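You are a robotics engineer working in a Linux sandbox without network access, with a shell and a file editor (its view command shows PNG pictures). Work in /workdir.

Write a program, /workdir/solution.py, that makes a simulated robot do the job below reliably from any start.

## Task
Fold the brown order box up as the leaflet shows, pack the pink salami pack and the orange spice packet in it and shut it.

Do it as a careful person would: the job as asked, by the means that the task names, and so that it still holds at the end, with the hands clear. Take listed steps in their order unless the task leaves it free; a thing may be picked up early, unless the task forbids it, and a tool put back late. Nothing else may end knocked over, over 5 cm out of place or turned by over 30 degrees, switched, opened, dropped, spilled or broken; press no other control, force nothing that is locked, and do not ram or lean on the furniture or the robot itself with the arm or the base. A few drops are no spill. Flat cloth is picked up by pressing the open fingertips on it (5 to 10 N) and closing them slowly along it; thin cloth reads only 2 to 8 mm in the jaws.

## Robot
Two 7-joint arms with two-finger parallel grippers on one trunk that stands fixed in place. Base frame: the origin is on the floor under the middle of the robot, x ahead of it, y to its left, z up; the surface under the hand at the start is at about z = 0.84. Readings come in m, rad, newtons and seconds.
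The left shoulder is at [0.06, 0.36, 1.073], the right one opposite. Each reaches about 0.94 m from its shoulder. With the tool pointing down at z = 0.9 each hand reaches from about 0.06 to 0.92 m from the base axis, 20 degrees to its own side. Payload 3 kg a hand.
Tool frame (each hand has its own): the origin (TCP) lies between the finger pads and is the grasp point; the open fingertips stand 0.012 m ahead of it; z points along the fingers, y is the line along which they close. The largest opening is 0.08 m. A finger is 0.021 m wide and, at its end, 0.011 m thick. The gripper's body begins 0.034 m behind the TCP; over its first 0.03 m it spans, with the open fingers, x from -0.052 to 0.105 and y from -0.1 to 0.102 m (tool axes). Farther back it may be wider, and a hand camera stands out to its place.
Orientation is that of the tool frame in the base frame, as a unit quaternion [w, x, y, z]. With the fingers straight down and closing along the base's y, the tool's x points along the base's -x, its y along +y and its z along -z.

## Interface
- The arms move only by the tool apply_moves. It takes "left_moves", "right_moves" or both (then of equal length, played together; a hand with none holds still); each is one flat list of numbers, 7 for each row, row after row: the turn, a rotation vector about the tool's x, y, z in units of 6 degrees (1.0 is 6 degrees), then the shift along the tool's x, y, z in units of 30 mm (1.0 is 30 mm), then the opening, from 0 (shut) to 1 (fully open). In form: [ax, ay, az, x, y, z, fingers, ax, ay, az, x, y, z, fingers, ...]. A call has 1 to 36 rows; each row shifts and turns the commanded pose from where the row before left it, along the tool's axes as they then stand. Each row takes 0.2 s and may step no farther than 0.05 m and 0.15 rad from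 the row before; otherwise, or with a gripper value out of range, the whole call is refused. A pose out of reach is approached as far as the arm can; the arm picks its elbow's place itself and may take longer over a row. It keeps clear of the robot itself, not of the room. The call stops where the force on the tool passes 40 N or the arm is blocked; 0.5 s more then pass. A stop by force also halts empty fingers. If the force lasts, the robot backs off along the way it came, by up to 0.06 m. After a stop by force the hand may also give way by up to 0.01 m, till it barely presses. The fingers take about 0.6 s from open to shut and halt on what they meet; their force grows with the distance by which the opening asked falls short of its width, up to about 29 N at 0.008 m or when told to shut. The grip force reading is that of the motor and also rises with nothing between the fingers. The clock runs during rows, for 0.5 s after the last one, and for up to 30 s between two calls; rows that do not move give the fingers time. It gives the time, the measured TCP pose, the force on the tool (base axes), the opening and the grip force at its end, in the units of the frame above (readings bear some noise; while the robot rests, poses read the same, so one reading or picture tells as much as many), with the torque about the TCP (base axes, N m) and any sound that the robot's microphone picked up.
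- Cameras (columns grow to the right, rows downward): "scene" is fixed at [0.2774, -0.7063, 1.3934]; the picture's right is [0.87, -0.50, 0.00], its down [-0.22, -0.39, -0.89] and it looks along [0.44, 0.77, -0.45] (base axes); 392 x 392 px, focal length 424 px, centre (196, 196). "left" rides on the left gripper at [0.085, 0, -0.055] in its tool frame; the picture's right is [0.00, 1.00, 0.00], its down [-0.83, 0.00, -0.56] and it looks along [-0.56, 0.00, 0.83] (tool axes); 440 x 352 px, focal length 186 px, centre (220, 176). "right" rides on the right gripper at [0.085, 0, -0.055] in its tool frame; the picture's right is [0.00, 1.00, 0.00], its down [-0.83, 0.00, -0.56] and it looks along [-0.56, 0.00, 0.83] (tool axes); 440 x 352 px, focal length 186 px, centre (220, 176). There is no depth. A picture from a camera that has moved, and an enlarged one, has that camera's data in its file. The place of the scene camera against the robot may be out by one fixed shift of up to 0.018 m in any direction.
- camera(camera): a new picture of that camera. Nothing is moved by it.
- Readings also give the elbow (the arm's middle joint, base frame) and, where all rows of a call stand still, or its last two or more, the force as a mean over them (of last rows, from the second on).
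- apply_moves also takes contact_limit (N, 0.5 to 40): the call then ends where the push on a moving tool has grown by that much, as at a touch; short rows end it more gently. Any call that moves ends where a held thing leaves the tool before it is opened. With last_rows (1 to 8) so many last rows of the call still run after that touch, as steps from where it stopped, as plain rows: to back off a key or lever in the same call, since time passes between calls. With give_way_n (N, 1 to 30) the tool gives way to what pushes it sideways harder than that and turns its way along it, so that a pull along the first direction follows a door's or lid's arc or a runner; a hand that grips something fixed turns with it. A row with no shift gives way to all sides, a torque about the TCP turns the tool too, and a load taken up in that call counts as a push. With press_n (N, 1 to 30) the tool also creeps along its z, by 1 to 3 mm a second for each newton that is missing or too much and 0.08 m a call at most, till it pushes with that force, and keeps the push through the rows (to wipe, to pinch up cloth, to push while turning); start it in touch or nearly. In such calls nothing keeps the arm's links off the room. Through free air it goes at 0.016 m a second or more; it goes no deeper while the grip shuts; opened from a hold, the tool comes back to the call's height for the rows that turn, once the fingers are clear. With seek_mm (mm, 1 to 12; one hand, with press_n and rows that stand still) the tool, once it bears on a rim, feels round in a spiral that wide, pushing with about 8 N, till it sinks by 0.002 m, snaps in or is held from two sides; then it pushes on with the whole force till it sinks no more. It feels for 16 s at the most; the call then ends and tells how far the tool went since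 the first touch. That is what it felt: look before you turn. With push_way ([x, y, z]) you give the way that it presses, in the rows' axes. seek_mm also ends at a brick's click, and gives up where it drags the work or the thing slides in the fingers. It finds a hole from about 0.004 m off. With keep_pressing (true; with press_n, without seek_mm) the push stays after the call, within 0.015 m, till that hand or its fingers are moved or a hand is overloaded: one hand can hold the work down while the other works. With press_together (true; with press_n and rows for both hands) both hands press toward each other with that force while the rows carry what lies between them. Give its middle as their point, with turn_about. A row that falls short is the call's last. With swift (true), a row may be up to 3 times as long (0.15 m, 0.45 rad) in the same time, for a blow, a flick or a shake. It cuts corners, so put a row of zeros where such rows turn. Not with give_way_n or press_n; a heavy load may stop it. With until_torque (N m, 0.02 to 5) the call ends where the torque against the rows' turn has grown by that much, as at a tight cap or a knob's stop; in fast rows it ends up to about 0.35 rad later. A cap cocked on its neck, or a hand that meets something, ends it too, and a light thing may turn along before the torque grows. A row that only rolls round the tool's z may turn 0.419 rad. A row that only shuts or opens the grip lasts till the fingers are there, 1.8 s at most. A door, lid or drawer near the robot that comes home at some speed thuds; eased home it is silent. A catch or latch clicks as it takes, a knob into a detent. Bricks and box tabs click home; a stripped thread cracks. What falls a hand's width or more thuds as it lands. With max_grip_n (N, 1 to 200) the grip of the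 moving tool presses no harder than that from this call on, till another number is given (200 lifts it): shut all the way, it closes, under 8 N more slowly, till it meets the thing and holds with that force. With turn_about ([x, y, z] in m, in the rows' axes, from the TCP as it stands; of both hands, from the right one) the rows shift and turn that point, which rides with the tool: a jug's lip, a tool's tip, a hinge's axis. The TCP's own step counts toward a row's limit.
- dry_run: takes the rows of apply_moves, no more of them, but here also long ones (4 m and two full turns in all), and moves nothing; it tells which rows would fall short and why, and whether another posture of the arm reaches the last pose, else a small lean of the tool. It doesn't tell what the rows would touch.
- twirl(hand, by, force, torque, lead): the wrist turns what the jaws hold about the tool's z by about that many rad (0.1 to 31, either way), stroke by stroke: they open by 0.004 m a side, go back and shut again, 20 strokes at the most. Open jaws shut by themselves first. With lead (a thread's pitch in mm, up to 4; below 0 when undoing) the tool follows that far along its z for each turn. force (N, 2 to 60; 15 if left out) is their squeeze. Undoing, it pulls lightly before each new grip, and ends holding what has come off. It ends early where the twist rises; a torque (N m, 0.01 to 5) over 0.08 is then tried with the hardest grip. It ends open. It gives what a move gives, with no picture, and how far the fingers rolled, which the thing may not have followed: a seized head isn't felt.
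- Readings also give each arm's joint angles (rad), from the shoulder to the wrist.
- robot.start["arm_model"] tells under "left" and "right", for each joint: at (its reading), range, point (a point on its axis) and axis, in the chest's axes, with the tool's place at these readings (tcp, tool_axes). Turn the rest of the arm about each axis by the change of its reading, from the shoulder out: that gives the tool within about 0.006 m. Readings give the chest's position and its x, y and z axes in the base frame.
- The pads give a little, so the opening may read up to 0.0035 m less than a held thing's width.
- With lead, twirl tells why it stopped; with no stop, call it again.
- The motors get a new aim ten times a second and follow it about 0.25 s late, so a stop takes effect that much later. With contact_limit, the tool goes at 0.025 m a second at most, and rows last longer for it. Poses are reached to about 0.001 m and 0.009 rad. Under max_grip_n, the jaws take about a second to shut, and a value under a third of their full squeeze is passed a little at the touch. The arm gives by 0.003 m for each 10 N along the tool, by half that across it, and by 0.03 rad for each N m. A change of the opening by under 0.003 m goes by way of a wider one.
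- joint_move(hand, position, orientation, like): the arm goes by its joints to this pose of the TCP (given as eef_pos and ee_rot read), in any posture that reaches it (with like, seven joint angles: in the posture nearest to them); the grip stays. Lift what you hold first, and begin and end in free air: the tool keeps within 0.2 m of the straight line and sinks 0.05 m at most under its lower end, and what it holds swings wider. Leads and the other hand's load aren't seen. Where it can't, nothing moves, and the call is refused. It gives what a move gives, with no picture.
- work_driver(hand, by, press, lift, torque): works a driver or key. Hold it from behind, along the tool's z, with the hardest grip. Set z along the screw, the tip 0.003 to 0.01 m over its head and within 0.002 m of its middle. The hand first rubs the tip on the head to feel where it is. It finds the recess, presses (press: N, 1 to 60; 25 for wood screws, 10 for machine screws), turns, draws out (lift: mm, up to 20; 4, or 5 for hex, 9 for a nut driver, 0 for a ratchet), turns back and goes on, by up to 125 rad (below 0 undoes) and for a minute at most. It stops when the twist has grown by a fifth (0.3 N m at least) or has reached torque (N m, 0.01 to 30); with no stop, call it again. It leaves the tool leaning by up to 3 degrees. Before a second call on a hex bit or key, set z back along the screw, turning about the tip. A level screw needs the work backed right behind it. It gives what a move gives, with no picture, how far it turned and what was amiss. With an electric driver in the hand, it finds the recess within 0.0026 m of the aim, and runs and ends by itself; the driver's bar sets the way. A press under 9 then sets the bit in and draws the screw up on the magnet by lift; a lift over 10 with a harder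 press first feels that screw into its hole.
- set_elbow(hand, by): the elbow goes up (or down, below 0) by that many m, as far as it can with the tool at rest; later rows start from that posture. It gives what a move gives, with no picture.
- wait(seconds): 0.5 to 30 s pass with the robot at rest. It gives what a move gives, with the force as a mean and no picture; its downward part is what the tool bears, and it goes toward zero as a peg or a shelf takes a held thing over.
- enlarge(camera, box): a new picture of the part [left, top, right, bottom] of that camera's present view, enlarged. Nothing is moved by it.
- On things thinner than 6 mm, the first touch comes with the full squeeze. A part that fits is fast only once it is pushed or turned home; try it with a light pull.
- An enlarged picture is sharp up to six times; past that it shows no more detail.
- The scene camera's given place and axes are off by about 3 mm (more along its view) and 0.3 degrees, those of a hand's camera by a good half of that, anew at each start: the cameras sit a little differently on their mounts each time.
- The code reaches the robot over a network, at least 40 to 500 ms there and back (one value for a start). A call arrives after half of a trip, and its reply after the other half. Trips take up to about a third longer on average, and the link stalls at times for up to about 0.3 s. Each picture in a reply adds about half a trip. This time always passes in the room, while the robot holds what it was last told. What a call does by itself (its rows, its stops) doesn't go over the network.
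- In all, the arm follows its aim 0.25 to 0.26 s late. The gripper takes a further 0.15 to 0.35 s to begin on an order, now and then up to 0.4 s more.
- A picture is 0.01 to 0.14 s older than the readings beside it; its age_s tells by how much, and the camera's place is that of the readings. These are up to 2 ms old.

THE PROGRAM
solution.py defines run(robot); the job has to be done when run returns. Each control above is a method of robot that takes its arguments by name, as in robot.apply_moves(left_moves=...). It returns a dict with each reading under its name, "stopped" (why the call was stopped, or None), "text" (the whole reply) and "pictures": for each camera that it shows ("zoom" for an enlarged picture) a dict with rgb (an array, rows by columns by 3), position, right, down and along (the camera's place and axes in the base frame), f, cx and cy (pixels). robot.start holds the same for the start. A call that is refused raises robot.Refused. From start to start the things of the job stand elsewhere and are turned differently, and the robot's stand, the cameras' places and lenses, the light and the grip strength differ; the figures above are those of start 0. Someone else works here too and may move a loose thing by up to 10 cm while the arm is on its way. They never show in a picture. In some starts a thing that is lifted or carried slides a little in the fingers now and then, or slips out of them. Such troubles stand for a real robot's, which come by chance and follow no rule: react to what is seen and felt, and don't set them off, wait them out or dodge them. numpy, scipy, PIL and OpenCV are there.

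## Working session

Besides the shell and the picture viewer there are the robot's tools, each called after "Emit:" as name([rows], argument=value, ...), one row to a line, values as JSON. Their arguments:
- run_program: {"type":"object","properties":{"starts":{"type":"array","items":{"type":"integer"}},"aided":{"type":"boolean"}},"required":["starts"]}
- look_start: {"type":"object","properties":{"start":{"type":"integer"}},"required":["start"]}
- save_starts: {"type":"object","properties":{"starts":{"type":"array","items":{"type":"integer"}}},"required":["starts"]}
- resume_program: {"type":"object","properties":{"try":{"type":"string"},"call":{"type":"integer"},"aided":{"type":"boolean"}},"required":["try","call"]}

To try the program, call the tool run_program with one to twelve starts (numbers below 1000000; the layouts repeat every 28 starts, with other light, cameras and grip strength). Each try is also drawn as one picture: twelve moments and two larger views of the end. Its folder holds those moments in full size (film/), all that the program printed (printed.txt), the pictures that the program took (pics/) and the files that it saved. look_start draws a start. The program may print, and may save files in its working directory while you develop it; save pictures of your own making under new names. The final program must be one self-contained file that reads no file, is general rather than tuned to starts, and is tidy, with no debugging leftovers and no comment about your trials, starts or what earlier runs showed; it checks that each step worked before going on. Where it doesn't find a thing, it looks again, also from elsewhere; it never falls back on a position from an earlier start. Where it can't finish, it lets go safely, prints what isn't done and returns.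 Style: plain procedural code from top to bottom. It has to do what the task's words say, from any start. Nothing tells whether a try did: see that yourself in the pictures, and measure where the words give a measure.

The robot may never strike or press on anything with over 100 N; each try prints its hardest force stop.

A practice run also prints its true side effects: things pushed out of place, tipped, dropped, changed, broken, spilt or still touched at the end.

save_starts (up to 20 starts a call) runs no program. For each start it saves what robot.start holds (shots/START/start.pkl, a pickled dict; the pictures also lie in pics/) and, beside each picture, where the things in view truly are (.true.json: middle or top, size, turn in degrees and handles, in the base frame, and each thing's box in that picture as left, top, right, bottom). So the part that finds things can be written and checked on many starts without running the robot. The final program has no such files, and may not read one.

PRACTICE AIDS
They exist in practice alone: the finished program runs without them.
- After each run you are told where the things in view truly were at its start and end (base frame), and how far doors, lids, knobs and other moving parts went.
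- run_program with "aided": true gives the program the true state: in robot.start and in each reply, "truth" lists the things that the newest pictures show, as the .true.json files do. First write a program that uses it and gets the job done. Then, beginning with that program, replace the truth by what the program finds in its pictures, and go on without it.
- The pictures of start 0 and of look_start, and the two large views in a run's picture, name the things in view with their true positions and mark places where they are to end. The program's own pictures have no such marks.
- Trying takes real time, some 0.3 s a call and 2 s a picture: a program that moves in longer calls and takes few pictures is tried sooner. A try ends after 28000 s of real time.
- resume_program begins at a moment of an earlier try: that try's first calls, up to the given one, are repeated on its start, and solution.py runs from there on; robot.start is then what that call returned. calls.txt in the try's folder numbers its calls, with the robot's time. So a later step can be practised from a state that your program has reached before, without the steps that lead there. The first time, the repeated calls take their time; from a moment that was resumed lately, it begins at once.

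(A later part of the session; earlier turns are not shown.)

```bash
cd /workdir; cat dev/p3_motion.py; cat dev/build.py; cat dev/x_end.py
```

```text
# ---------------------------------------------------------------- moving the hands

def note(reply):
    """Keep a reply's readings and sounds."""
    for hand in BOTH:
        name = NAME[hand]
        if name + '_eef_pos' in reply:
            w, x, y, z = reply[name + '_ee_rot']
            reading[hand] = {'place': np.array(reply[name + '_eef_pos']) * 1000,
                             'axes': Rotation.from_quat([x, y, z, w]).as_matrix(),
                             'opening': reply[name + '_gripper_width'] * 1000,
                             'joints': reply.get(name + '_joint angles'),
                             'force': np.array(reply.get(name + '_mean force', reply[name + '_ft_force']))}
    sounds.extend(line for line in reply['text'].split('\n') if line.startswith('heard'))
    return reply


def resync(hand):
    """Take the hand's aim from its readings; under load the arm stands short of its aim."""
    now = reading[hand]
    give = now['force'] * [0.15, 0.15, 0.4] if np.linalg.norm(now['force']) > 3 else 0
    aim[hand] = (now['place'] - give, now['axes'], aim[hand][2])


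def move(robot, hand, *poses, step=30, swing=7, slack=12, again=True, **options):
    """Take a hand through poses, in straight rows of at most `step` mm and `swing` degrees.

    With a contact limit among the options, it tells whether the hand touched something.
    After a mere jolt it goes on once, more slowly, with the other hand's press renewed.
    """
    pressing.pop(hand, None)
    rows, goals = [], []
    for number, (place, axes, opening) in enumerate(poses):
        start, start_axes, _ = aim[hand]
        spin = spin_between(start_axes, axes)
        count = int(np.ceil(max(1, np.linalg.norm(place - start) / step, np.linalg.norm(spin) / swing)))
        for k in range(count):
            shift = (place - start) / count @ start_axes @ turned(spin * k / count)
            rows.append([*spin / count / 6, *shift / 30, opening / 80])
            goals.append(number)
        aim[hand] = (place, axes, opening)
    for first in range(0, len(rows), 36):
        numbers = [float(number) for row in rows[first:first + 36] for number in row]
        reply = note(robot.apply_moves(**{NAME[hand] + '_moves': numbers}, **options))
        if reply['stopped']:
            break
    miss = np.linalg.norm(reading[hand]['place'] - aim[hand][0])
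    short = 'out of reach' in reply['text']
    if reply['stopped'] or short:
        resync(hand)
    elif 'press_n' in options:
        axes = aim[hand][1]
        resync(hand)
        aim[hand] = (aim[hand][0], axes, aim[hand][2])
    elif miss > 2 and np.linalg.norm(reading[hand]['force']) < 2.5:
        resync(hand)
    if reply['stopped'] and 'contact_limit' in options:
        return True
    jolt = re.search(rf'row (\d+) .{NAME[hand]}.* limit at 4[01] N', reply['stopped'] or '')
    if jolt and again:
        if -hand in pressing:
            resync(-hand)
            bear_down(robot, -hand, pressing[-hand])
        rest = poses[goals[first + int(jolt[1]) - 1]:]
        return move(robot, hand, *rest, step=step / 2, swing=swing, slack=slack, again=False, **options)
    require(not reply['stopped'], f"the {NAME[hand]} hand was stopped: {reply['stopped']}")
    require(not short or miss < slack, f'the {NAME[hand]} hand cannot reach its place')
    return False


def sink_to(robot, hand, pose):
    """Come down to a pose just over the counter, in steps that take out what the arm misses it by."""
    for _ in range(4):
        resync(hand)
        above = reading[hand]['place'][2] - pose[0][2]
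        if above < 0.45:
            break
        move(robot, hand, backed_off(pose, 0, 0.3 * above - 0.2))


def swing_to(robot, hand, pose, posture):
    """Go to a pose by the joints, in the arm's posture that is nearest to the given one."""
    x, y, z, w = Rotation.from_matrix(pose[1]).as_quat().tolist()
    note(robot.joint_move(hand=NAME[hand], position=(pose[0] / 1000).tolist(), orientation=[w, x, y, z], like=posture))
    resync(hand)


def grip(robot, hand, opening, **options):
    move(robot, hand, (*aim[hand][:2], opening), **options)


def push(robot, hand, force, way, *poses, **options):
    """Run through poses, or stand, while pushing steadily along `way` of the box frame."""
    way = (rot_z(state['yaw']) @ way @ aim[hand][1]).tolist()
    move(robot, hand, *(poses or [aim[hand]] * 8), press_n=force, push_way=way, **options)


def push_till_felt(robot, hand, force, way, **options):
    for _ in range(4):
        push(robot, hand, force, way, **options)
        if -reading[hand]['force'] @ rot_z(state['yaw']) @ way > 0.6 * force:
            return
    raise Failed(f'the {NAME[hand]} hand did not meet the card')


def bear_down(robot, hand, force):
    """Press down, and keep pressing while the other hand works."""
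    push_till_felt(robot, hand, force, -UP, keep_pressing=True)
    pressing[hand] = force


def ease_off(robot, hand):
    resync(hand)
    move(robot, hand, (reading[hand]['place'], *aim[hand][1:]))


def pinch(robot, hand, what):
    grip(robot, hand, 0, max_grip_n=200)
    require(0.8 < reading[hand]['opening'] < 6, f'the {NAME[hand]} hand did not get hold of the {what}')


def carry(robot, hand, goal):
    """Slide the box, which the hand holds, to a goal (x, y, yaw) on the counter."""
    place, axes, opening = aim[hand]
    point, axes = to_box(place), rot_z(-state['yaw']) @ axes
    state.update(zip(('x', 'y', 'yaw'), goal))
    move(robot, hand, put(point, axes, opening, (0, 0, 0)), step=10, swing=3.5)


# ---------------------------------------------------------------- looking

def view_pose(target, azimuth, distance, height):
    """The pose whose camera has `target` in the clear part of its picture, from that side and height."""
    eye = target + [distance * cos(azimuth), distance * sin(azimuth), height]
    axes = tool(azimuth, bearing([height, distance]) - 20)
    return eye - axes @ CAMERA_PLACE, axes, 80


def go_near(robot, hand, pose):
    """Take a free hand to a high pose, or as near to it as the arm reaches with ease, in a plain posture."""
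    place, axes, opening = pose
    across, aside, along = (place - [*SHOULDER[hand], SHOULDER_HEIGHT]) @ axes - [0, 0, 210]
    too_far = max(0, np.hypot(np.hypot(across, aside) - 88, along) - 660)
    inward = axes @ [across, aside, along] / np.linalg.norm([across, aside, along]) * [1, 1, 0]
    resync(hand)
    move(robot, hand, (place - too_far * inward, axes, opening), step=45, swing=8, slack=60)
    joints = reading[hand]['joints']
    if abs(joints[0]) > 0.6 or abs(joints[2]) > 1.5 or joints[5] < 0.3:
        slew = hand * np.radians(bearing((place - 210 * axes[:, 2])[:2] - SHOULDER[hand]))
        roll = (slew - hand * np.radians(bearing(axes[:, 1]) - 90) + np.pi) % (2 * np.pi) - np.pi
        with suppress(robot.Refused):
            swing_to(robot, hand, aim[hand], [float(slew / 2), 0.1, float(slew / 2), joints[3], 0, 1.3, float(roll)])


def take_view(robot, hand, pose=None):
    if pose is not None:
        go_near(robot, hand, pose)
    return make_view(note(robot.camera(camera=NAME[hand]))['pictures'][NAME[hand]], hand)


def watch_pose(hand, height=320):
    """Where a hand waits, high on its own side of the box, with the whole box in sight."""
    return view_pose(put([0, 20, 60], np.eye(3), spot=(0, 0, 0))[0], state['yaw'] + 90 - 90 * hand, 280, height)


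def park(robot, hand):
    """Take a hand out of the other one's way, to before its own shoulder."""
    go_near(robot, hand, (np.array([*SHOULDER[hand] * [1, 1.45] + [370, 0], scene['height'] + 300]), tool(180), 80))


def look(robot, hands, expected=None, height=320):
    """Withdraw the given hands and measure the box with their cameras."""
    fit_box([take_view(robot, hand, watch_pose(hand, height)) for hand in hands], expected or {})


def blank_middle():
    return put([0, BLANK_MIDDLE.imag, 0], np.eye(3), spot=(0, 0, 0))[0]


def look_at_blank(robot):
    views = [take_view(robot, LEFT, view_pose(blank_middle(), 180 + scene['bearing'], 150, 380))]
    search_place(views, range(-60, 61, 6))
    fit_box(views, {})


def find_blank(robot):
    """Find the flat blank: from where the hands stand, else from above several places."""
    tries = [(LEFT, None), (RIGHT, None)]
    tries += [(LEFT, view_pose(np.array([x, y, scene['height']]), 180, 150, 400))
              for x, y in ((650, 250), (650, 0), (600, 500), (350, 650))]
    for hand, pose in tries:
        try:
            views = [take_view(robot, hand, pose)]
            search_place(views, range(-180, 180, 8))
            fit_edges(views, {'x': 30, 'y': 30, 'yaw': 10})
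            if covered(views) > 0.85:
                return
        except Failed:
            continue
    raise Failed('the flat box was not found')


def search_packet(robot, name):
    """Find a packet from above: where it was last seen, else about the right of the box."""
    places = [scene[name]] if name in scene else []
    places += [box_origin()[:2] + rot_z(scene['bearing'])[:2, :2] @ shift
               for shift in ((0, -380), (0, -520), (0, -220), (0, -80))]
    for place in places:
        view = take_view(robot, RIGHT, view_pose(np.array([*place, scene['height']]), 200, 60, 320))
        found = find_packet(view, name, *PACKETS[name])
        if found:
            scene[name] = found[0]
            return found
    raise Failed(f'the {name} was not found')


def feel_counter_top(robot):
    axes = rot_z(-state['yaw']) @ tool(180)
    move(robot, LEFT, put([-30, 0, 60], axes), put([-30, 0, 15], axes), step=45)
    push_till_felt(robot, LEFT, 6, -UP)
    scene['height'] = reading[LEFT]['place'][2] - 12 - CARD
    move(robot, LEFT, shifted(LEFT, [0, 0, 100]))


def feel_counter_edge(robot, hand, target):
    """Where the counter's edge crosses the line from the robot to a place on the counter."""
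    way = np.array([*target, 0]) / np.linalg.norm(target)
    axes = tool(bearing(-way))
    start = way * max(440, np.linalg.norm(target) - 260) + (scene['height'] + 12) * UP
    move(robot, hand, (start + 110 * UP, axes, NARROW), (start + 15 * UP, axes, NARROW), step=45)
    require(not move(robot, hand, (start - 10 * UP, axes, NARROW), contact_limit=8), 'the counter is too near')
    require(move(robot, hand, (start - 10 * UP + 220 * way, axes, NARROW), contact_limit=8), 'the counter is too far')
    push_till_felt(robot, hand, 5, way @ rot_z(state['yaw']))
    touch = reading[hand]['place'] + 8 * way
    move(robot, hand, (touch - 30 * way, axes, NARROW), (touch - 30 * way + 200 * UP, axes, NARROW), step=45)
    return touch[:2]


def find_leaflet(robot, tray):
    """The near left corner of the leaflet, which stands behind the tray and is known by its brown drawings."""
    frame = rot_z(scene['bearing'])
    view = take_view(robot, RIGHT, view_pose(np.array([*tray, scene['height']]) + frame @ [90, 30, 0], 180, 170, 330))
    box_mask = cv2.dilate(silhouette(view, state), np.ones((11, 11), np.uint8))
    drawings = [unproject(view, pixels, 0) @ frame for pixels in blobs(view['card'] & ~box_mask, 150)]
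    low = [p for p in drawings if 230 < p[:, 0].min() - scene['edge'] < 340 and p[:, 1].max() < scene['tray'][1] + 330]
    if not low:
        return np.array([scene['edge'] + 240, scene['tray'][1] + 300])
    leftmost = max(low, key=lambda p: p[:, 1].max())
    return np.array([leftmost[:, 0].min() - 35, leftmost[:, 1].max() + 25])


def survey(robot):
    """Find the blank, the packets on their tray, the counter's top and edge, and the leaflet."""
    find_blank(robot)
    for name, size in PACKETS.items():
        found = find_packet(take_view(robot, RIGHT), name, *size)
        scene[name] = found[0] if found else search_packet(robot, name)[0]
    tray = np.mean([scene[name] for name in PACKETS], axis=0)
    park(robot, RIGHT)
    look_at_blank(robot)
    feel_counter_top(robot)
    left = feel_counter_edge(robot, LEFT, 0.8 * box_origin()[:2] + 0.2 * tray)
    park(robot, LEFT)
    right = feel_counter_edge(robot, RIGHT, tray)
    scene['bearing'] = bearing(left - right) - 90
    frame = rot_z(scene['bearing'])[:2, :2]
    scene['edge'], scene['tray'] = left @ frame[:, 0], tray @ frame
    scene['leaflet'] = find_leaflet(robot, tray)
    park(robot, RIGHT)


def calibrate(robot):
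    """Measure how the cameras sit on the hands, from views of the flat blank from several sides."""
    views = []
    for hand, distance, azimuths in ((RIGHT, 230, (215, 255, 295)), (LEFT, 150, (225, 160, 95))):
        park(robot, -hand)
        for azimuth in azimuths:
            views.append(take_view(robot, hand, view_pose(blank_middle(), azimuth + scene['bearing'], distance, 330)))
    go_near(robot, LEFT, watch_pose(LEFT))
    mounts = {('mount', hand, k): 2.5 if k < 3 else 0.3 for hand in BOTH for k in range(6)}
    fit_edges(views, {'x': 20, 'y': 20, 'yaw': 10, 'blur': 1, **mounts})
    require(covered(views) > 0.8, 'the flat box does not look as it should')


"""build.py [final] [trace] [joints] [noretry] [stop=STEP] [resume=RUN:STEP]"""
import sys, glob, pickle, base64, zlib, py_compile
A=sys.argv[1:]; opt=dict(a.split('=') for a in A if '=' in a)
src='\n'.join(open(f).read().rstrip('\n')+'\n\n' for f in sorted(glob.glob('/workdir/dev/p[0-9]_*.py'))).rstrip('\n')+'\n'
if 'final' not in A:
    res=None
    if 'resume' in opt:
        r,step=opt['resume'].split(':'); d=glob.glob(f'/workdir/runs/{r}*')[0]
        raw=open(f'{d}/at_{step}.pkl','rb').read(); res=(step,base64.b64encode(zlib.compress(raw)).decode())
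        print('resume',d.split('/')[-1],'call',pickle.loads(raw)['n'])
    src+=f"\nTRACE={'trace' in A}; JOINTS={'joints' in A}; NO_RETRY={'noretry' in A}; STOP_AT={opt.get('stop')!r}; RESUME={res!r}\n"+open('/workdir/dev/hook.py').read()
    if 'extra' in opt: src+=open('/workdir/dev/'+opt['extra']).read()
open('/workdir/solution.py','w').write(src); py_compile.compile('/workdir/solution.py',doraise=True)

_run2 = run
def run(robot):
    _run2(robot)
    robot = DEV['robot']
    if DEV.get('step') != 'shut_lid' or 'truth' not in robot.start: return
    DEV['step'] = 'extra'
    try:
        log('== extra')
        keep = dict(state)
        look(robot, BOTH, height=70)
        state.update(keep); robot.peek(); t = true_state()
        if t.get('back wall', 90) + t.get('lid', 90) < 176 or t.get('back wall', 90) < 85 or t.get('front wall', 90) < 85:
            if t.get('back wall', 90) + t.get('lid', 90) < 143: return
            hold_wall_top(robot)
            def f(v, z, s): return put([-22, v, z], tool(180), NARROW, (0, -s * FLANK, 12))
            for s in (1, -1):
                move(robot, LEFT, f(s * 72, 130, s), f(s * 72, 52, s), step=25)
                move(robot, LEFT, f(s * 47, 52, s), step=3)
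                move(robot, LEFT, f(s * 56, 52, s), step=2)
                move(robot, LEFT, f(s * 70, 52, s), f(s * 70, 130, s))
            def g(e, rise=0): return put(lid_hinge(88) + rot_x(e) @ [-10, 72, -1.5] + rise * UP, tool(180), NARROW, (0, -FLANK, 12))
            move(robot, LEFT, g(155, 40), g(155, 3), step=30)
            move(robot, LEFT, *[g(e) for e in np.linspace(155, 181, 9)], step=4)
            move(robot, LEFT, g(181, 10), g(181, 60), step=15)
            leave_wall_top(robot)
            look(robot, BOTH, {'back wall': 88, 'lid': 92, 'tuck': 88}, height=140)
    except Exception:
        log(traceback.format_exc())
```

```bash
cd /workdir; cat dev/p4_steps.py
```

```text
# ---------------------------------------------------------------- laying the blank ready

def counter_goal(inward, along, yaw):
    """The (x, y, yaw) of a place given from the counter's edge."""
    x, y, _ = rot_z(scene['bearing']) @ [scene['edge'] + inward, along, 0]
    return x, y, yaw + scene['bearing']


def work_line(tray_room):
    """How far along the counter the box is worked on: clear of tray and leaflet, within both arms' reach."""
    shoulder = SHOULDER[RIGHT] @ rot_z(scene['bearing'])[:2, :2]
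    within_reach = shoulder[1] + np.sqrt(max(0, 745 ** 2 - (scene['edge'] + 70 - shoulder[0]) ** 2))
    return max(scene['tray'][1] + tray_room, scene['leaflet'][1] + 40, within_reach)


def work_place(tray_room):
    return counter_goal(np.clip(578 - scene['edge'], 58, 80), work_line(tray_room), -90)


def crowding(points, ahead=0, beside=0):
    """How far points on the counter come into the room of the tray or, with some margins, of the leaflet."""
    points = points * unit(-scene['bearing'])
    tray = 125 - np.abs(points - complex(*scene['tray']))
    leaflet = np.minimum(points.real + ahead - scene['leaflet'][0], scene['leaflet'][1] + beside - points.imag) + 10
    return np.maximum(0, np.maximum(tray, leaflet))


def danger(place, yaw):
    """How far the flat blank crowds other things, or is too near to falling off the counter."""
    outline = place[..., None] + RIM_PLACE[::12] @ [1, 1j, 0] * unit(yaw)[..., None]
    inward = ((place + BLANK_MIDDLE * unit(yaw)) * unit(-scene['bearing'])).real - scene['edge']
    return crowding(outline).max(-1) + np.maximum(0, 60 - inward)


def slid(place, yaw, edge, way, length):
    """The blank's place and yaw after a finger has pushed at a point of its edge."""
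    moment = (np.conj(edge - BLANK_MIDDLE) * way).imag
    travel = length / (1 + (moment / BLANK_RADIUS) ** 2)
    turn = np.degrees(travel * moment / BLANK_RADIUS ** 2)
    return place + BLANK_MIDDLE * (unit(yaw) - unit(yaw + turn)) + way * travel * unit(yaw + turn / 2), yaw + turn


def misplacement(place, yaw, goal):
    shift = place + BLANK_MIDDLE * unit(yaw) - complex(*goal[:2]) - BLANK_MIDDLE * unit(goal[2])
    return np.hypot(np.abs(shift), 2.5 * (yaw - goal[2]))


def choose_push(place, yaw, goal, useless):
    """The first push (edge point, way, length) of the best row of pushes toward the goal, or None."""
    best, least = None, misplacement(place, yaw, goal) - 4
    places, yaws, firsts = np.array([place]), np.array([yaw]), None
    for depth in range(6):
        after, turned_to = slid(places[:, None, None], yaws[:, None, None], PUSH_EDGES[:, None], PUSH_WAYS[:, None], PUSH_LENGTHS)
        finger = after + (PUSH_EDGES - 22 * PUSH_WAYS)[:, None] * unit(turned_to)
        dangers = danger(after, turned_to)
        allowed = ((np.abs(finger - complex(*SHOULDER[LEFT])) < 790) & (crowding(finger, 20, 100) == 0)
                   & (np.abs(turned_to - turned_to[..., :1]) < 35) & (dangers < dangers[..., :1] + 1))
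        allowed[:, np.isin(PUSH_EDGES, useless)] = False
        pushes = np.argwhere(np.logical_and.accumulate(allowed, axis=2) & (PUSH_LENGTHS > 0))
        if not len(pushes):
            break
        places, yaws = after[tuple(pushes.T)], turned_to[tuple(pushes.T)]
        firsts = firsts[pushes[:, 0]] if depth else pushes[:, 1:]
        costs = misplacement(places, yaws, goal) + 2 * dangers[tuple(pushes.T)] + 9 * depth
        order = np.argsort(costs)
        if costs[order[0]] < least:
            (point, length), least = firsts[order[0]], costs[order[0]]
            best = PUSH_EDGES[point], PUSH_WAYS[point], PUSH_LENGTHS[length]
        cells = np.round(np.c_[places.real / 25, places.imag / 25, yaws / 8])[order]
        kept = order[np.sort(np.unique(cells, axis=0, return_index=True)[1])[:120]]
        places, yaws, firsts = places[kept], yaws[kept], firsts[kept]
    return best


def push_blank(robot, edge, way, length):
    place, yaw = complex(state['x'], state['y']), state['yaw']

    def finger(travel, gap, height=CARD / 2):
        now, turned_to = slid(place, yaw, edge, way, travel)
        normal = way * unit(turned_to)
        slant = turned_to + np.angle(way, deg=True) - scene['bearing']
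        point = now + edge * unit(turned_to) - normal * (gap + 9 * abs(cos(slant)) + FLANK * abs(sin(slant)))
        droop = np.interp(scene['edge'] - (point * unit(-scene['bearing'])).real, (25, 90), (0, 12))
        return np.array([point.real, point.imag, scene['height'] + height - droop + 12]), tool(180 + scene['bearing']), NARROW

    move(robot, LEFT, finger(0, 11, 40), finger(0, 11, 7), step=45)
    sink_to(robot, LEFT, finger(0, 11))
    move(robot, LEFT, *[finger(travel, 0) for travel in np.linspace(0, length, length // 12 + 2)],
         finger(length, 0), finger(length, 6, 3), finger(length, 8, 40))
    place, yaw = slid(place, yaw, edge, way, length)
    state.update(x=place.real, y=place.imag, yaw=yaw)


def ready_place():
    """Where the flat blank is to lie: turned so far that the left hand reaches beyond its tuck."""
    for yaw in range(-52, -27, 4):
        goal = counter_goal(62, work_line(320), yaw)
        wrist = complex(*goal[:2]) + (-45 + 313j) * unit(goal[2])
        if abs(wrist - complex(*SHOULDER[LEFT])) < 760:
            break
    return goal


def lay_blank_ready(robot):
    """Push the blank by its edges to where both hands reach what they need of it."""
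    goal, before, chosen, useless = ready_place(), None, None, []
    for _ in range(20):
        look_at_blank(robot)
        state['yaw'] = (state['yaw'] - goal[2] + 180) % 360 - 180 + goal[2]
        place = complex(state['x'], state['y'])
        useless = useless + [chosen[0]] if chosen and misplacement(place, state['yaw'], before) < 3 else []
        before = state['x'], state['y'], state['yaw']
        off = misplacement(place, state['yaw'], goal)
        chosen = off > 20 and choose_push(place, state['yaw'], goal, useless)
        if not chosen:
            break
        with suppress(Failed):
            push_blank(robot, *chosen)
    require(off < 45, 'the flat box could not be laid ready')


# ---------------------------------------------------------------- back and front wall

def hold_base(robot, u):
    axes = tool(-90, 25)
    move(robot, RIGHT, put([u, 0, 30], axes, NARROW, (9, 0, 12)), put([u, 0, 16], axes, NARROW, (9, 0, 12)), step=20)
    bear_down(robot, RIGHT, 24)


def lift_edge(robot, hand, force, way, arc, axis, stages):
    """Lift a flat flap by pushing against its edge while rising along `arc`, a function of the angle."""
    push_till_felt(robot, hand, force, way)
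    for first, last in zip(stages, stages[1:]):
        angles = np.linspace(first, last, int((last - first) / 2.3) + 2)[1:]
        push(robot, hand, force, turned((first + 5) * np.array(axis)) @ way,
             *[shifted(hand, arc(angle) - arc(first)) for angle in angles])


def lift_lid_end(robot):
    """Bend the back wall up a little, so that a finger gets under the far end of the lid."""
    edge, way = np.array([-100, 181.8, 0]), np.array([0.33, -0.944, 0])

    def arc(angle):
        return np.array([0, 135.4 * cos(angle), 135.4 * sin(angle)])

    def finger(point):
        return put(point, tool(199), NARROW, (0, -FLANK, 12))

    move(robot, LEFT, finger(edge - 10 * way + 60 * UP), finger(edge - 10 * way + 7 * UP), step=40)
    sink_to(robot, LEFT, finger(edge - 10 * way + UP))
    lift_edge(robot, LEFT, 8, way, arc, (1, 0, 0), (0, 14, 42))
    low = edge + arc(12) - arc(0)
    move(robot, LEFT, *[shifted(LEFT, arc(angle) - arc(42) - (42 - angle) / 7 * way) for angle in np.linspace(38.5, 14, 8)],
         finger(low - 7 * way), finger(low - 13 * way), finger(low - 30 * way + 50 * UP))


def tuck_pinch_pose(back_wall, lid, tuck, opening=0, rise=0, lean=0):
    """The fingers on the end of the tuck, in line with it, for these angles of the three creases."""
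    point = (lid_hinge(back_wall) + rot_x(back_wall + lid) @ [-45, 89.7, 0]
             + rot_x(back_wall + lid + tuck) @ [0, 45, 0] + rise * UP)
    return put(point, rot_x(back_wall + lid + tuck - 90) @ tool(180, lean), opening, (0, 0, 0))


def fold_back_wall(robot):
    """Raise the back wall with the lid on it, and fold it far over so that it stays up."""
    def scoop(angle, radius, opening=80):
        point = [-45, 46.4 + radius * cos(angle), radius * sin(angle)]
        return put(point, rot_x(-20) @ tool(180), opening, (0, opening / 2, 0))

    go_near(robot, RIGHT, put([120, -40, 230], tool(-90, 10)))
    swing_to(robot, RIGHT, put([60, -20, 150], tool(-90, 25)), [-0.1, 0.8, 0.85, 1.6, -1, 0.7, 0.3])
    if card_point('tuck', 0, 251)[2] < 25:
        hold_base(robot, -30)
        look(robot, [LEFT])
        lift_lid_end(robot)
        ease_off(robot, RIGHT)
        move(robot, RIGHT, shifted(RIGHT, [0, 0, 25]), step=8)
    hold_base(robot, 60)
    look(robot, [LEFT], {'back wall': max(12, state['back wall'])})
    require(card_point('tuck', 0, 251)[2] > 22, 'the lid did not come up off the counter')

    now = bearing(card_point('tuck', 0, 251)[1:] - [46.4, 0])
    move(robot, LEFT, scoop(now + 15, 244), scoop(now, 222), step=40)
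    move(robot, LEFT, scoop(now - 7.5, 212), step=15)
    move(robot, LEFT, *[scoop(angle, 202, np.interp(angle, (50, 75), (80, 24))) for angle in np.arange(now - 7.5, 85, 3.3)])
    move(robot, LEFT, scoop(88, 195, 24), step=12)
    move(robot, LEFT, tuck_pinch_pose(90, 12, 4, 24), step=12)
    state.update({'back wall': 90, 'lid': 3, 'tuck': 1})
    pinch(robot, LEFT, 'tuck')
    move(robot, RIGHT, shifted(RIGHT, [0, -10, 20]), shifted(RIGHT, [70, -55, 55]), shifted(RIGHT, [150, -170, 130]), step=40)

    for first, last, lid, tuck in ((90, 110, 12, 10), (110, 130, 10, 6), (130, 148, 5, 0), (148, 120, 3, 0), (120, 81, 3, 0)):
        angles = np.linspace(first, last, abs(last - first) // 5 + 2)[1:]
        move(robot, LEFT, *[tuck_pinch_pose(angle, lid, tuck, rise=1) for angle in angles], step=48, swing=8)
    done.add('back wall folded')
    drag_to_edge(robot)


def drag_to_edge(robot):
    """Drag the blank by its tuck till the front wall sticks out over the counter's edge, and let go."""
    carry(robot, LEFT, counter_goal(60, work_line(340) + 25, (state['yaw'] - scene['bearing'] - 90) / 2))
    carry(robot, LEFT, counter_goal(53, work_line(340) + 5, -90))
    grip(robot, LEFT, 56)
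    move(robot, LEFT, backed_off(aim[LEFT], 50))
    look(robot, BOTH, {'back wall': 66})


def overhang():
    """How far the front wall's crease, at the right hand's place, lies in from the counter's edge."""
    return (put([62, -46.4, 0], np.eye(3), spot=(0, 0, 0))[0] @ rot_z(scene['bearing']))[0] - scene['edge']


def raise_back_wall(robot):
    if 'back wall folded' not in done:
        fold_back_wall(robot)
    for _ in range(2):
        if -20 < overhang() < 22 and abs(state['yaw'] + 90 - scene['bearing']) < 12:
            break
        pose = tuck_pinch_pose(state['back wall'], state['lid'], state['tuck'], 50)
        move(robot, LEFT, backed_off(pose, 50, 30), backed_off(pose, 40), pose)
        pinch(robot, LEFT, 'tuck')
        move(robot, LEFT, tuck_pinch_pose(81, 3, 0, rise=1), step=12)
        drag_to_edge(robot)
    require(state['back wall'] > 50, 'the back wall does not stay up')
    require(-20 < overhang() < 22, "the front wall does not stick out over the counter's edge")


def front_pinch_pose(side, u, lean, angle, opening=0, rise=0):
    """The fingers on the front wall's upper edge, near one of its ends."""
    point = [side * u, -46.4 - 50 * cos(angle), 1.5 + 50 * sin(angle) + rise]
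    return put(point, rot_x(90 - angle) @ tool(90 - 90 * side, lean), opening, (0, 0, 0))


def turn_up_front_wall(robot):
    """Pinch the front wall where it sticks out, turn it up, and slide the blank back onto the counter."""
    def wall(angle, opening=0, rise=0):
        return front_pinch_pose(RIGHT, 62, 12, angle, opening, rise)

    grip(robot, RIGHT, 40)
    swing_to(robot, RIGHT, backed_off(wall(0, 40), 45, 120), [0.91, 0.74, 0.26, 2.08, -2.06, 1.57, 1.19])
    move(robot, RIGHT, backed_off(wall(0, 40), 45), step=40)
    move(robot, RIGHT, wall(0, 40), step=15)
    pinch(robot, RIGHT, 'front wall')
    state['front wall'] = 44
    move(robot, RIGHT, *[wall(angle) for angle in np.linspace(0, 98, 19)[1:]], wall(92), wall(86, rise=0.5))
    carry(robot, RIGHT, work_place(340))
    move(robot, RIGHT, *[wall(angle) for angle in (78, 70, 62, 54)])
    grip(robot, RIGHT, 40)
    move(robot, RIGHT, backed_off(aim[RIGHT], 40), backed_off(aim[RIGHT], 40, 60))
    look(robot, BOTH, {'front wall': 44})


def fold_front_wall(robot):
    """Raise the front wall, and push it far over so that it stays upright."""
    def finger(angle, radius=50, gap=0):
        point = [-20, -46.4 - gap, 1.5] + rot_x(-angle) @ [0, -radius, -1.5]
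        return put(point, tool(-90), NARROW, (-9, 0, 12))

    if state['front wall'] < 25:
        turn_up_front_wall(robot)
        require(state['front wall'] > 25, 'the front wall did not come up')
    holder = tool(0, 25)
    move(robot, RIGHT, put([145, 0, 90], holder, 72), put([145, 0, 30], holder, 72), step=40)
    move(robot, RIGHT, put([145, 0, 12], holder, 72, (9, 0, 12)), step=20)
    bear_down(robot, RIGHT, 30)

    now = state['front wall'] + 4
    move(robot, LEFT, finger(80, 110, 50), finger(now, 50, 20), step=40)
    for first, last in ((now, 130), (130, 150), (150, 166), (166, 130), (130, 80)):
        move(robot, LEFT, *[finger(angle) for angle in np.linspace(first, last, int(abs(last - first) / 5) + 3)])
    move(robot, LEFT, finger(75, 50, 10), shifted(LEFT, [-80, -20, 70]))
    ease_off(robot, RIGHT)
    move(robot, RIGHT, shifted(RIGHT, [20, 0, 80]))
    look(robot, BOTH, {'front wall': 84, ('front ear', LEFT): -9, ('front ear', RIGHT): -9})
    require(state['front wall'] > 77, 'the front wall does not stay upright')


# ---------------------------------------------------------------- the side walls

def hold_front_wall(robot, hand):
    """Pinch the front wall, and hold the box down by it."""
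    u, lean = (62, 34) if hand == LEFT else (56, 28)
    pose = front_pinch_pose(hand, u, lean, state['front wall'], 32)
    move(robot, hand, backed_off(pose, 60, 60), backed_off(pose, 45), step=40)
    move(robot, hand, pose, step=15)
    pinch(robot, hand, 'front wall')
    move(robot, hand, front_pinch_pose(hand, u, lean, 88, rise=0.5))
    state['front wall'] = 88
    bear_down(robot, hand, 12)


def release(robot, hand, opening):
    ease_off(robot, hand)
    grip(robot, hand, opening)
    move(robot, hand, backed_off(aim[hand], 60))


def fold_back_ear(robot, side):
    """Push the ear in by its outer corner, then stroke it against the back wall."""
    wall = state['back wall']
    pushed_wall, leans = (max(76, wall), (28, 28, 25, 18, 15)) if side == RIGHT else (88, (20, 20, 14, 8, 8))

    def corner(ear, wall, yaw, lean, gap):
        point = [0, 46.4, 1.5] + rot_x(wall) @ [side * (84.9 + 42.6 * cos(ear)), 42, 42.6 * sin(ear)]
        return put(point, tool(-90 + side * yaw, lean), 80, (3, side * (54 + gap), 4))

    def stroke(u, gap):
        point = [side * u, 44.9 + 38 * cos(wall) / sin(wall) - gap, 38]
        return put(point, tool(-90, leans[4]), 64, (-9, side * 46, 12))

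    start = corner(0, wall, 45, leans[0], 10)
    move(robot, side, backed_off(start, 70, 30), backed_off(start, 40), step=40)
    move(robot, side, start, step=15)
    move(robot, side, corner(0, wall, 45, leans[0], -2), corner(12, pushed_wall, 42, leans[1], -2),
         corner(30, pushed_wall, 25, leans[2], -2), corner(55, (pushed_wall + wall) / 2, 5, leans[3], 0), step=6, swing=4.5)
    move(robot, side, stroke(100, 20), stroke(86, 26), stroke(68, 28), stroke(55, 19), stroke(49, 9), step=8)
    move(robot, side, stroke(55, 20), stroke(68, 29), stroke(86, 31), step=6)
    move(robot, side, stroke(106, 29), backed_off(stroke(106, 29), 60), step=20)


def fold_front_ear(robot, side):
    """Push the ear in from the front, then stroke it against the front wall."""
    def finger(u, v, z=36):
        return put([side * u, v, z], tool(-90), 48, (9, side * 38, 12))

    move(robot, side, finger(102, -80, 100), finger(102, -80))
    move(robot, side, finger(102, -35), finger(102, -35), finger(64, -34), finger(52, -37), step=8)
    move(robot, side, finger(64, -35), finger(92, -35), step=7)
    move(robot, side, finger(110, -35), finger(130, -31, 70))


def lift_side(robot, side):
    """Bend the end of the side strip up, so that a finger gets under it."""
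    def arc(angle):
        return np.array([side * 64 * cos(angle), 0, 64 * sin(angle) + min(9, 0.45 * angle)])

    def finger(z):
        return put([side * 224, -24, z], tool(-90), NARROW, (0, side * FLANK, 12))

    move(robot, side, finger(60), step=40)
    move(robot, side, finger(7))
    sink_to(robot, side, finger(1.2))
    lift_edge(robot, side, 6, np.array([-side, 0, 0]), arc, (0, -side, 0), (0, 12, 28, 45))
    move(robot, side, *[shifted(side, arc(angle) - arc(45)) for angle in (38, 30, 22)])
    move(robot, side, shifted(side, [side * 15, 0, 0]))


def raise_side(robot, side):
    """Scoop the side strip up against the ears, and bend its end over them."""
    def finger(u, z, opening=80, lean=20):
        return put([side * u, -22, z], rot_y(side * lean) @ tool(-90), opening, (0, -side * opening / 2, 12))

    move(robot, side, finger(232, 60), finger(230, 7), finger(214, 7), step=20)
    angles = np.arange(10, 91, 4)
    move(robot, side, *[finger(84.3 + radius * cos(angle), radius * sin(angle) - 11, np.interp(angle, (40, 90), (80, 40)))
                        for angle, radius in zip(angles, np.interp(angles, (8, 30), (128, 123)))])
    move(robot, side, *[finger(88 + 46 * cos(angle), 63 + 46 * sin(angle), 36, angle / 6) for angle in range(100, 171, 10)])
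    move(robot, side, finger(52, 92, 36, 28), finger(100, 102, 40), finger(160, 100, 40), step=12)


def wall_pose(side, z, opening, lean=0):
    """The fingers astride a side wall."""
    return put([side * 85, -12, z], tool(-90, lean), opening)


def roll_side(robot, side, lean):
    """Roll the inner wall down over the ears with one finger, and squeeze the double wall together."""
    def finger(u, z, opening=64):
        return put([side * u, -12, z], tool(-90, lean), opening, (0, side * opening / 2, 12))

    move(robot, side, finger(190, 135), finger(190, 94), step=40)
    move(robot, side, finger(150, 94), finger(110, 97), finger(75, 92), finger(63, 78), finger(61, 54), step=8)
    move(robot, side, finger(61, 53, 48), finger(61, 53, 32), finger(61, 50, 32), step=4)
    move(robot, side, finger(62, 40, 30), finger(64, 28, 28), finger(68, 26, 24), step=6)
    move(robot, side, wall_pose(side, 26, 0, lean), step=2, max_grip_n=200)
    grip(robot, side, 0)
    require(7 < reading[side]['opening'] < 16, 'the inner wall did not roll in')
    state.update({('outer wall', side): 90, ('wall top', side): 70, ('inner wall', side): 110})


def click_home(robot, side, heard_before):
    """Slide the lightly closed fingers down the double wall till its tab clicks into the base."""
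    move(robot, side, *[aim[side]] * 4, max_grip_n=5)
    for force in (12, 20, 30, 30):
        if not any('click' in sound for sound in sounds[heard_before:]):
            push(robot, side, force, -UP)
    require(any('click' in sound for sound in sounds[heard_before:]), "the side wall's tab did not click home")
    locked = [(name, side) for name in ('front ear', 'back ear', 'outer wall', 'wall top', 'inner wall')]
    state.update(dict.fromkeys(locked, 90))
    done.update(locked)
    ease_off(robot, side)
    grip(robot, side, 24, max_grip_n=200)


def seat_side_wall(robot, side):
    """Press a side wall fully home with the palm."""
    move(robot, side, wall_pose(side, 30, 24), step=15)
    move(robot, side, wall_pose(side, 21, 24), step=5)
    push_till_felt(robot, side, 25, -UP)


def raise_outer_wall(robot, side):
    """Fold in a side's ears and raise its strip, while the other hand holds the front wall."""
    hold_front_wall(robot, -side)
    look(robot, [side])
    if state['outer wall', side] > 20:
        return
    ears = {('back ear', side): 80, ('front ear', side): 85}
    fold_back_ear(robot, side)
    fold_front_ear(robot, side)
    look(robot, [side], {'back wall': state['back wall'] - 10 * (side == RIGHT), **ears})
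    require(all(state[ear] > 30 for ear in ears), 'the ears do not stay folded in')
    state.update(ears)
    done.update(ears)
    lift_side(robot, side)
    raise_side(robot, side)
    held = {key: state[key] for key in ('x', 'y', 'yaw')}
    look(robot, [side], {('outer wall', side): 46, ('wall top', side): 33})
    state.update(held)
    require(state['outer wall', side] > 20, 'the side wall did not come up')


def behind_tuck_pose(angle, radius=203, gap=0):
    """The left hand's far finger behind the end of the upright lid."""
    point = [-45, 46.4 + radius * cos(angle) + gap, 1.5 + radius * sin(angle)]
    return put(point, tool(180, 20), 48, (0, 24, 0))


def hold_back_wall_upright(robot):
    """Change the left hand's hold from the front wall to the tuck; the right one steadies the box meanwhile.

    The back ear passes under the side wall's top only while that is still open.
    """
    def strip(z):
        return put([130, -8, z], tool(-90, 10), 80, (0, 0, 0))

    if state['inner wall', RIGHT] < 70:
        move(robot, RIGHT, strip(175), strip(135), step=40)
        move(robot, RIGHT, strip(92), step=15)
        pinch(robot, RIGHT, 'side strip')
    else:
        move(robot, RIGHT, wall_pose(RIGHT, 130, 50, 10), wall_pose(RIGHT, 27, 50, 10), step=20)
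        grip(robot, RIGHT, 0)
    release(robot, LEFT, 48)
    go_near(robot, LEFT, watch_pose(LEFT))
    now = bearing(card_point('tuck', 0, 251)[1:] - [46.4, 1.5])
    move(robot, LEFT, behind_tuck_pose(now + 18, 260), behind_tuck_pose(now, 240), behind_tuck_pose(now, 204, 22), step=40)
    move(robot, LEFT, *[behind_tuck_pose(angle) for angle in np.linspace(now, 92, 18)])
    move(robot, LEFT, tuck_pinch_pose(88, 8, 4, 24, lean=20), step=8)
    pinch(robot, LEFT, 'tuck')
    bear_down(robot, LEFT, 5)
    release(robot, RIGHT, 80)
    look(robot, [RIGHT], {'back wall': 88, 'lid': 8, 'tuck': 4})
    require(state['back wall'] > 81, 'the back wall did not come upright')


def build_right_side(robot):
    if ('inner wall', RIGHT) in done:
        return
    raise_outer_wall(robot, RIGHT)
    if np.hypot(*box_origin()[:2] - work_place(240)[:2]) > 15:
        ease_off(robot, LEFT)
        carry(robot, LEFT, work_place(240))
        bear_down(robot, LEFT, 12)
        look(robot, [RIGHT])
    hold_back_wall_upright(robot)
    heard_before = len(sounds)
    roll_side(robot, RIGHT, 10)
    click_home(robot, RIGHT, heard_before)
    ease_off(robot, LEFT)
    grip(robot, LEFT, 48)
    move(robot, LEFT, shifted(LEFT, [0, 22, 0]), step=8)
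    seat_side_wall(robot, RIGHT)
    grip(robot, RIGHT, 0)
    bear_down(robot, RIGHT, 16)
    state.update({'back wall': 83, 'lid': 3, 'tuck': 1})


def take_side_wall(robot, side):
    """Hold the box by a side wall, leaning clear of the lid's wing, unless the hand does so already."""
    if reading[side]['force'][2] < 8:
        pose = put([side * 85, -16, 36], tool(-90, 30 if side == RIGHT else 16), 30)
        move(robot, side, backed_off(pose, 60, 60), backed_off(pose, 50), step=40)
        move(robot, side, pose, step=12)
        grip(robot, side, 0, max_grip_n=200)
        require(7 < reading[side]['opening'] < 13, f'the {NAME[side]} hand did not get hold of the side wall')
        bear_down(robot, side, 14)


def open_lid_wide(robot):
    """Bend the lid back out of the way, with the left hand astride the tuck."""
    def finger(angle, beyond=0):
        radius, lean = np.interp(angle, (0, 70), (108, 125)) + beyond, np.interp(angle, (0, 70), (12, 0))
        point = [-45, 52 + radius * cos(angle), 64 + radius * sin(angle)]
        return put(point, rot_x(lean) @ tool(180, 20), 56, (0, -28, 12))

    if reading[RIGHT]['force'][2] < 8:
        take_side_wall(robot, RIGHT)
        move(robot, LEFT, finger(lid_elevation() + 12, 65), step=40)
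    start = lid_elevation() + 12
    move(robot, LEFT, finger(start), step=10)
    for first, last in ((start, 40), (40, -8), (-8, 60)):
        move(robot, LEFT, *[finger(angle) for angle in np.linspace(first, last, 17)[1:]])
    move(robot, LEFT, shifted(LEFT, [-150, -60, 40]))
    release(robot, RIGHT, 30)
    look(robot, BOTH, {'lid': -45})
    require(state['lid'] < -25, 'the lid does not stay open')


def build_left_side(robot):
    if ('inner wall', LEFT) in done:
        return
    raise_outer_wall(robot, LEFT)
    heard_before = len(sounds)
    roll_side(robot, LEFT, 0)
    click_home(robot, LEFT, heard_before)
    seat_side_wall(robot, LEFT)
    release(robot, LEFT, 24)
    release(robot, RIGHT, 32)
    look(robot, BOTH)
```

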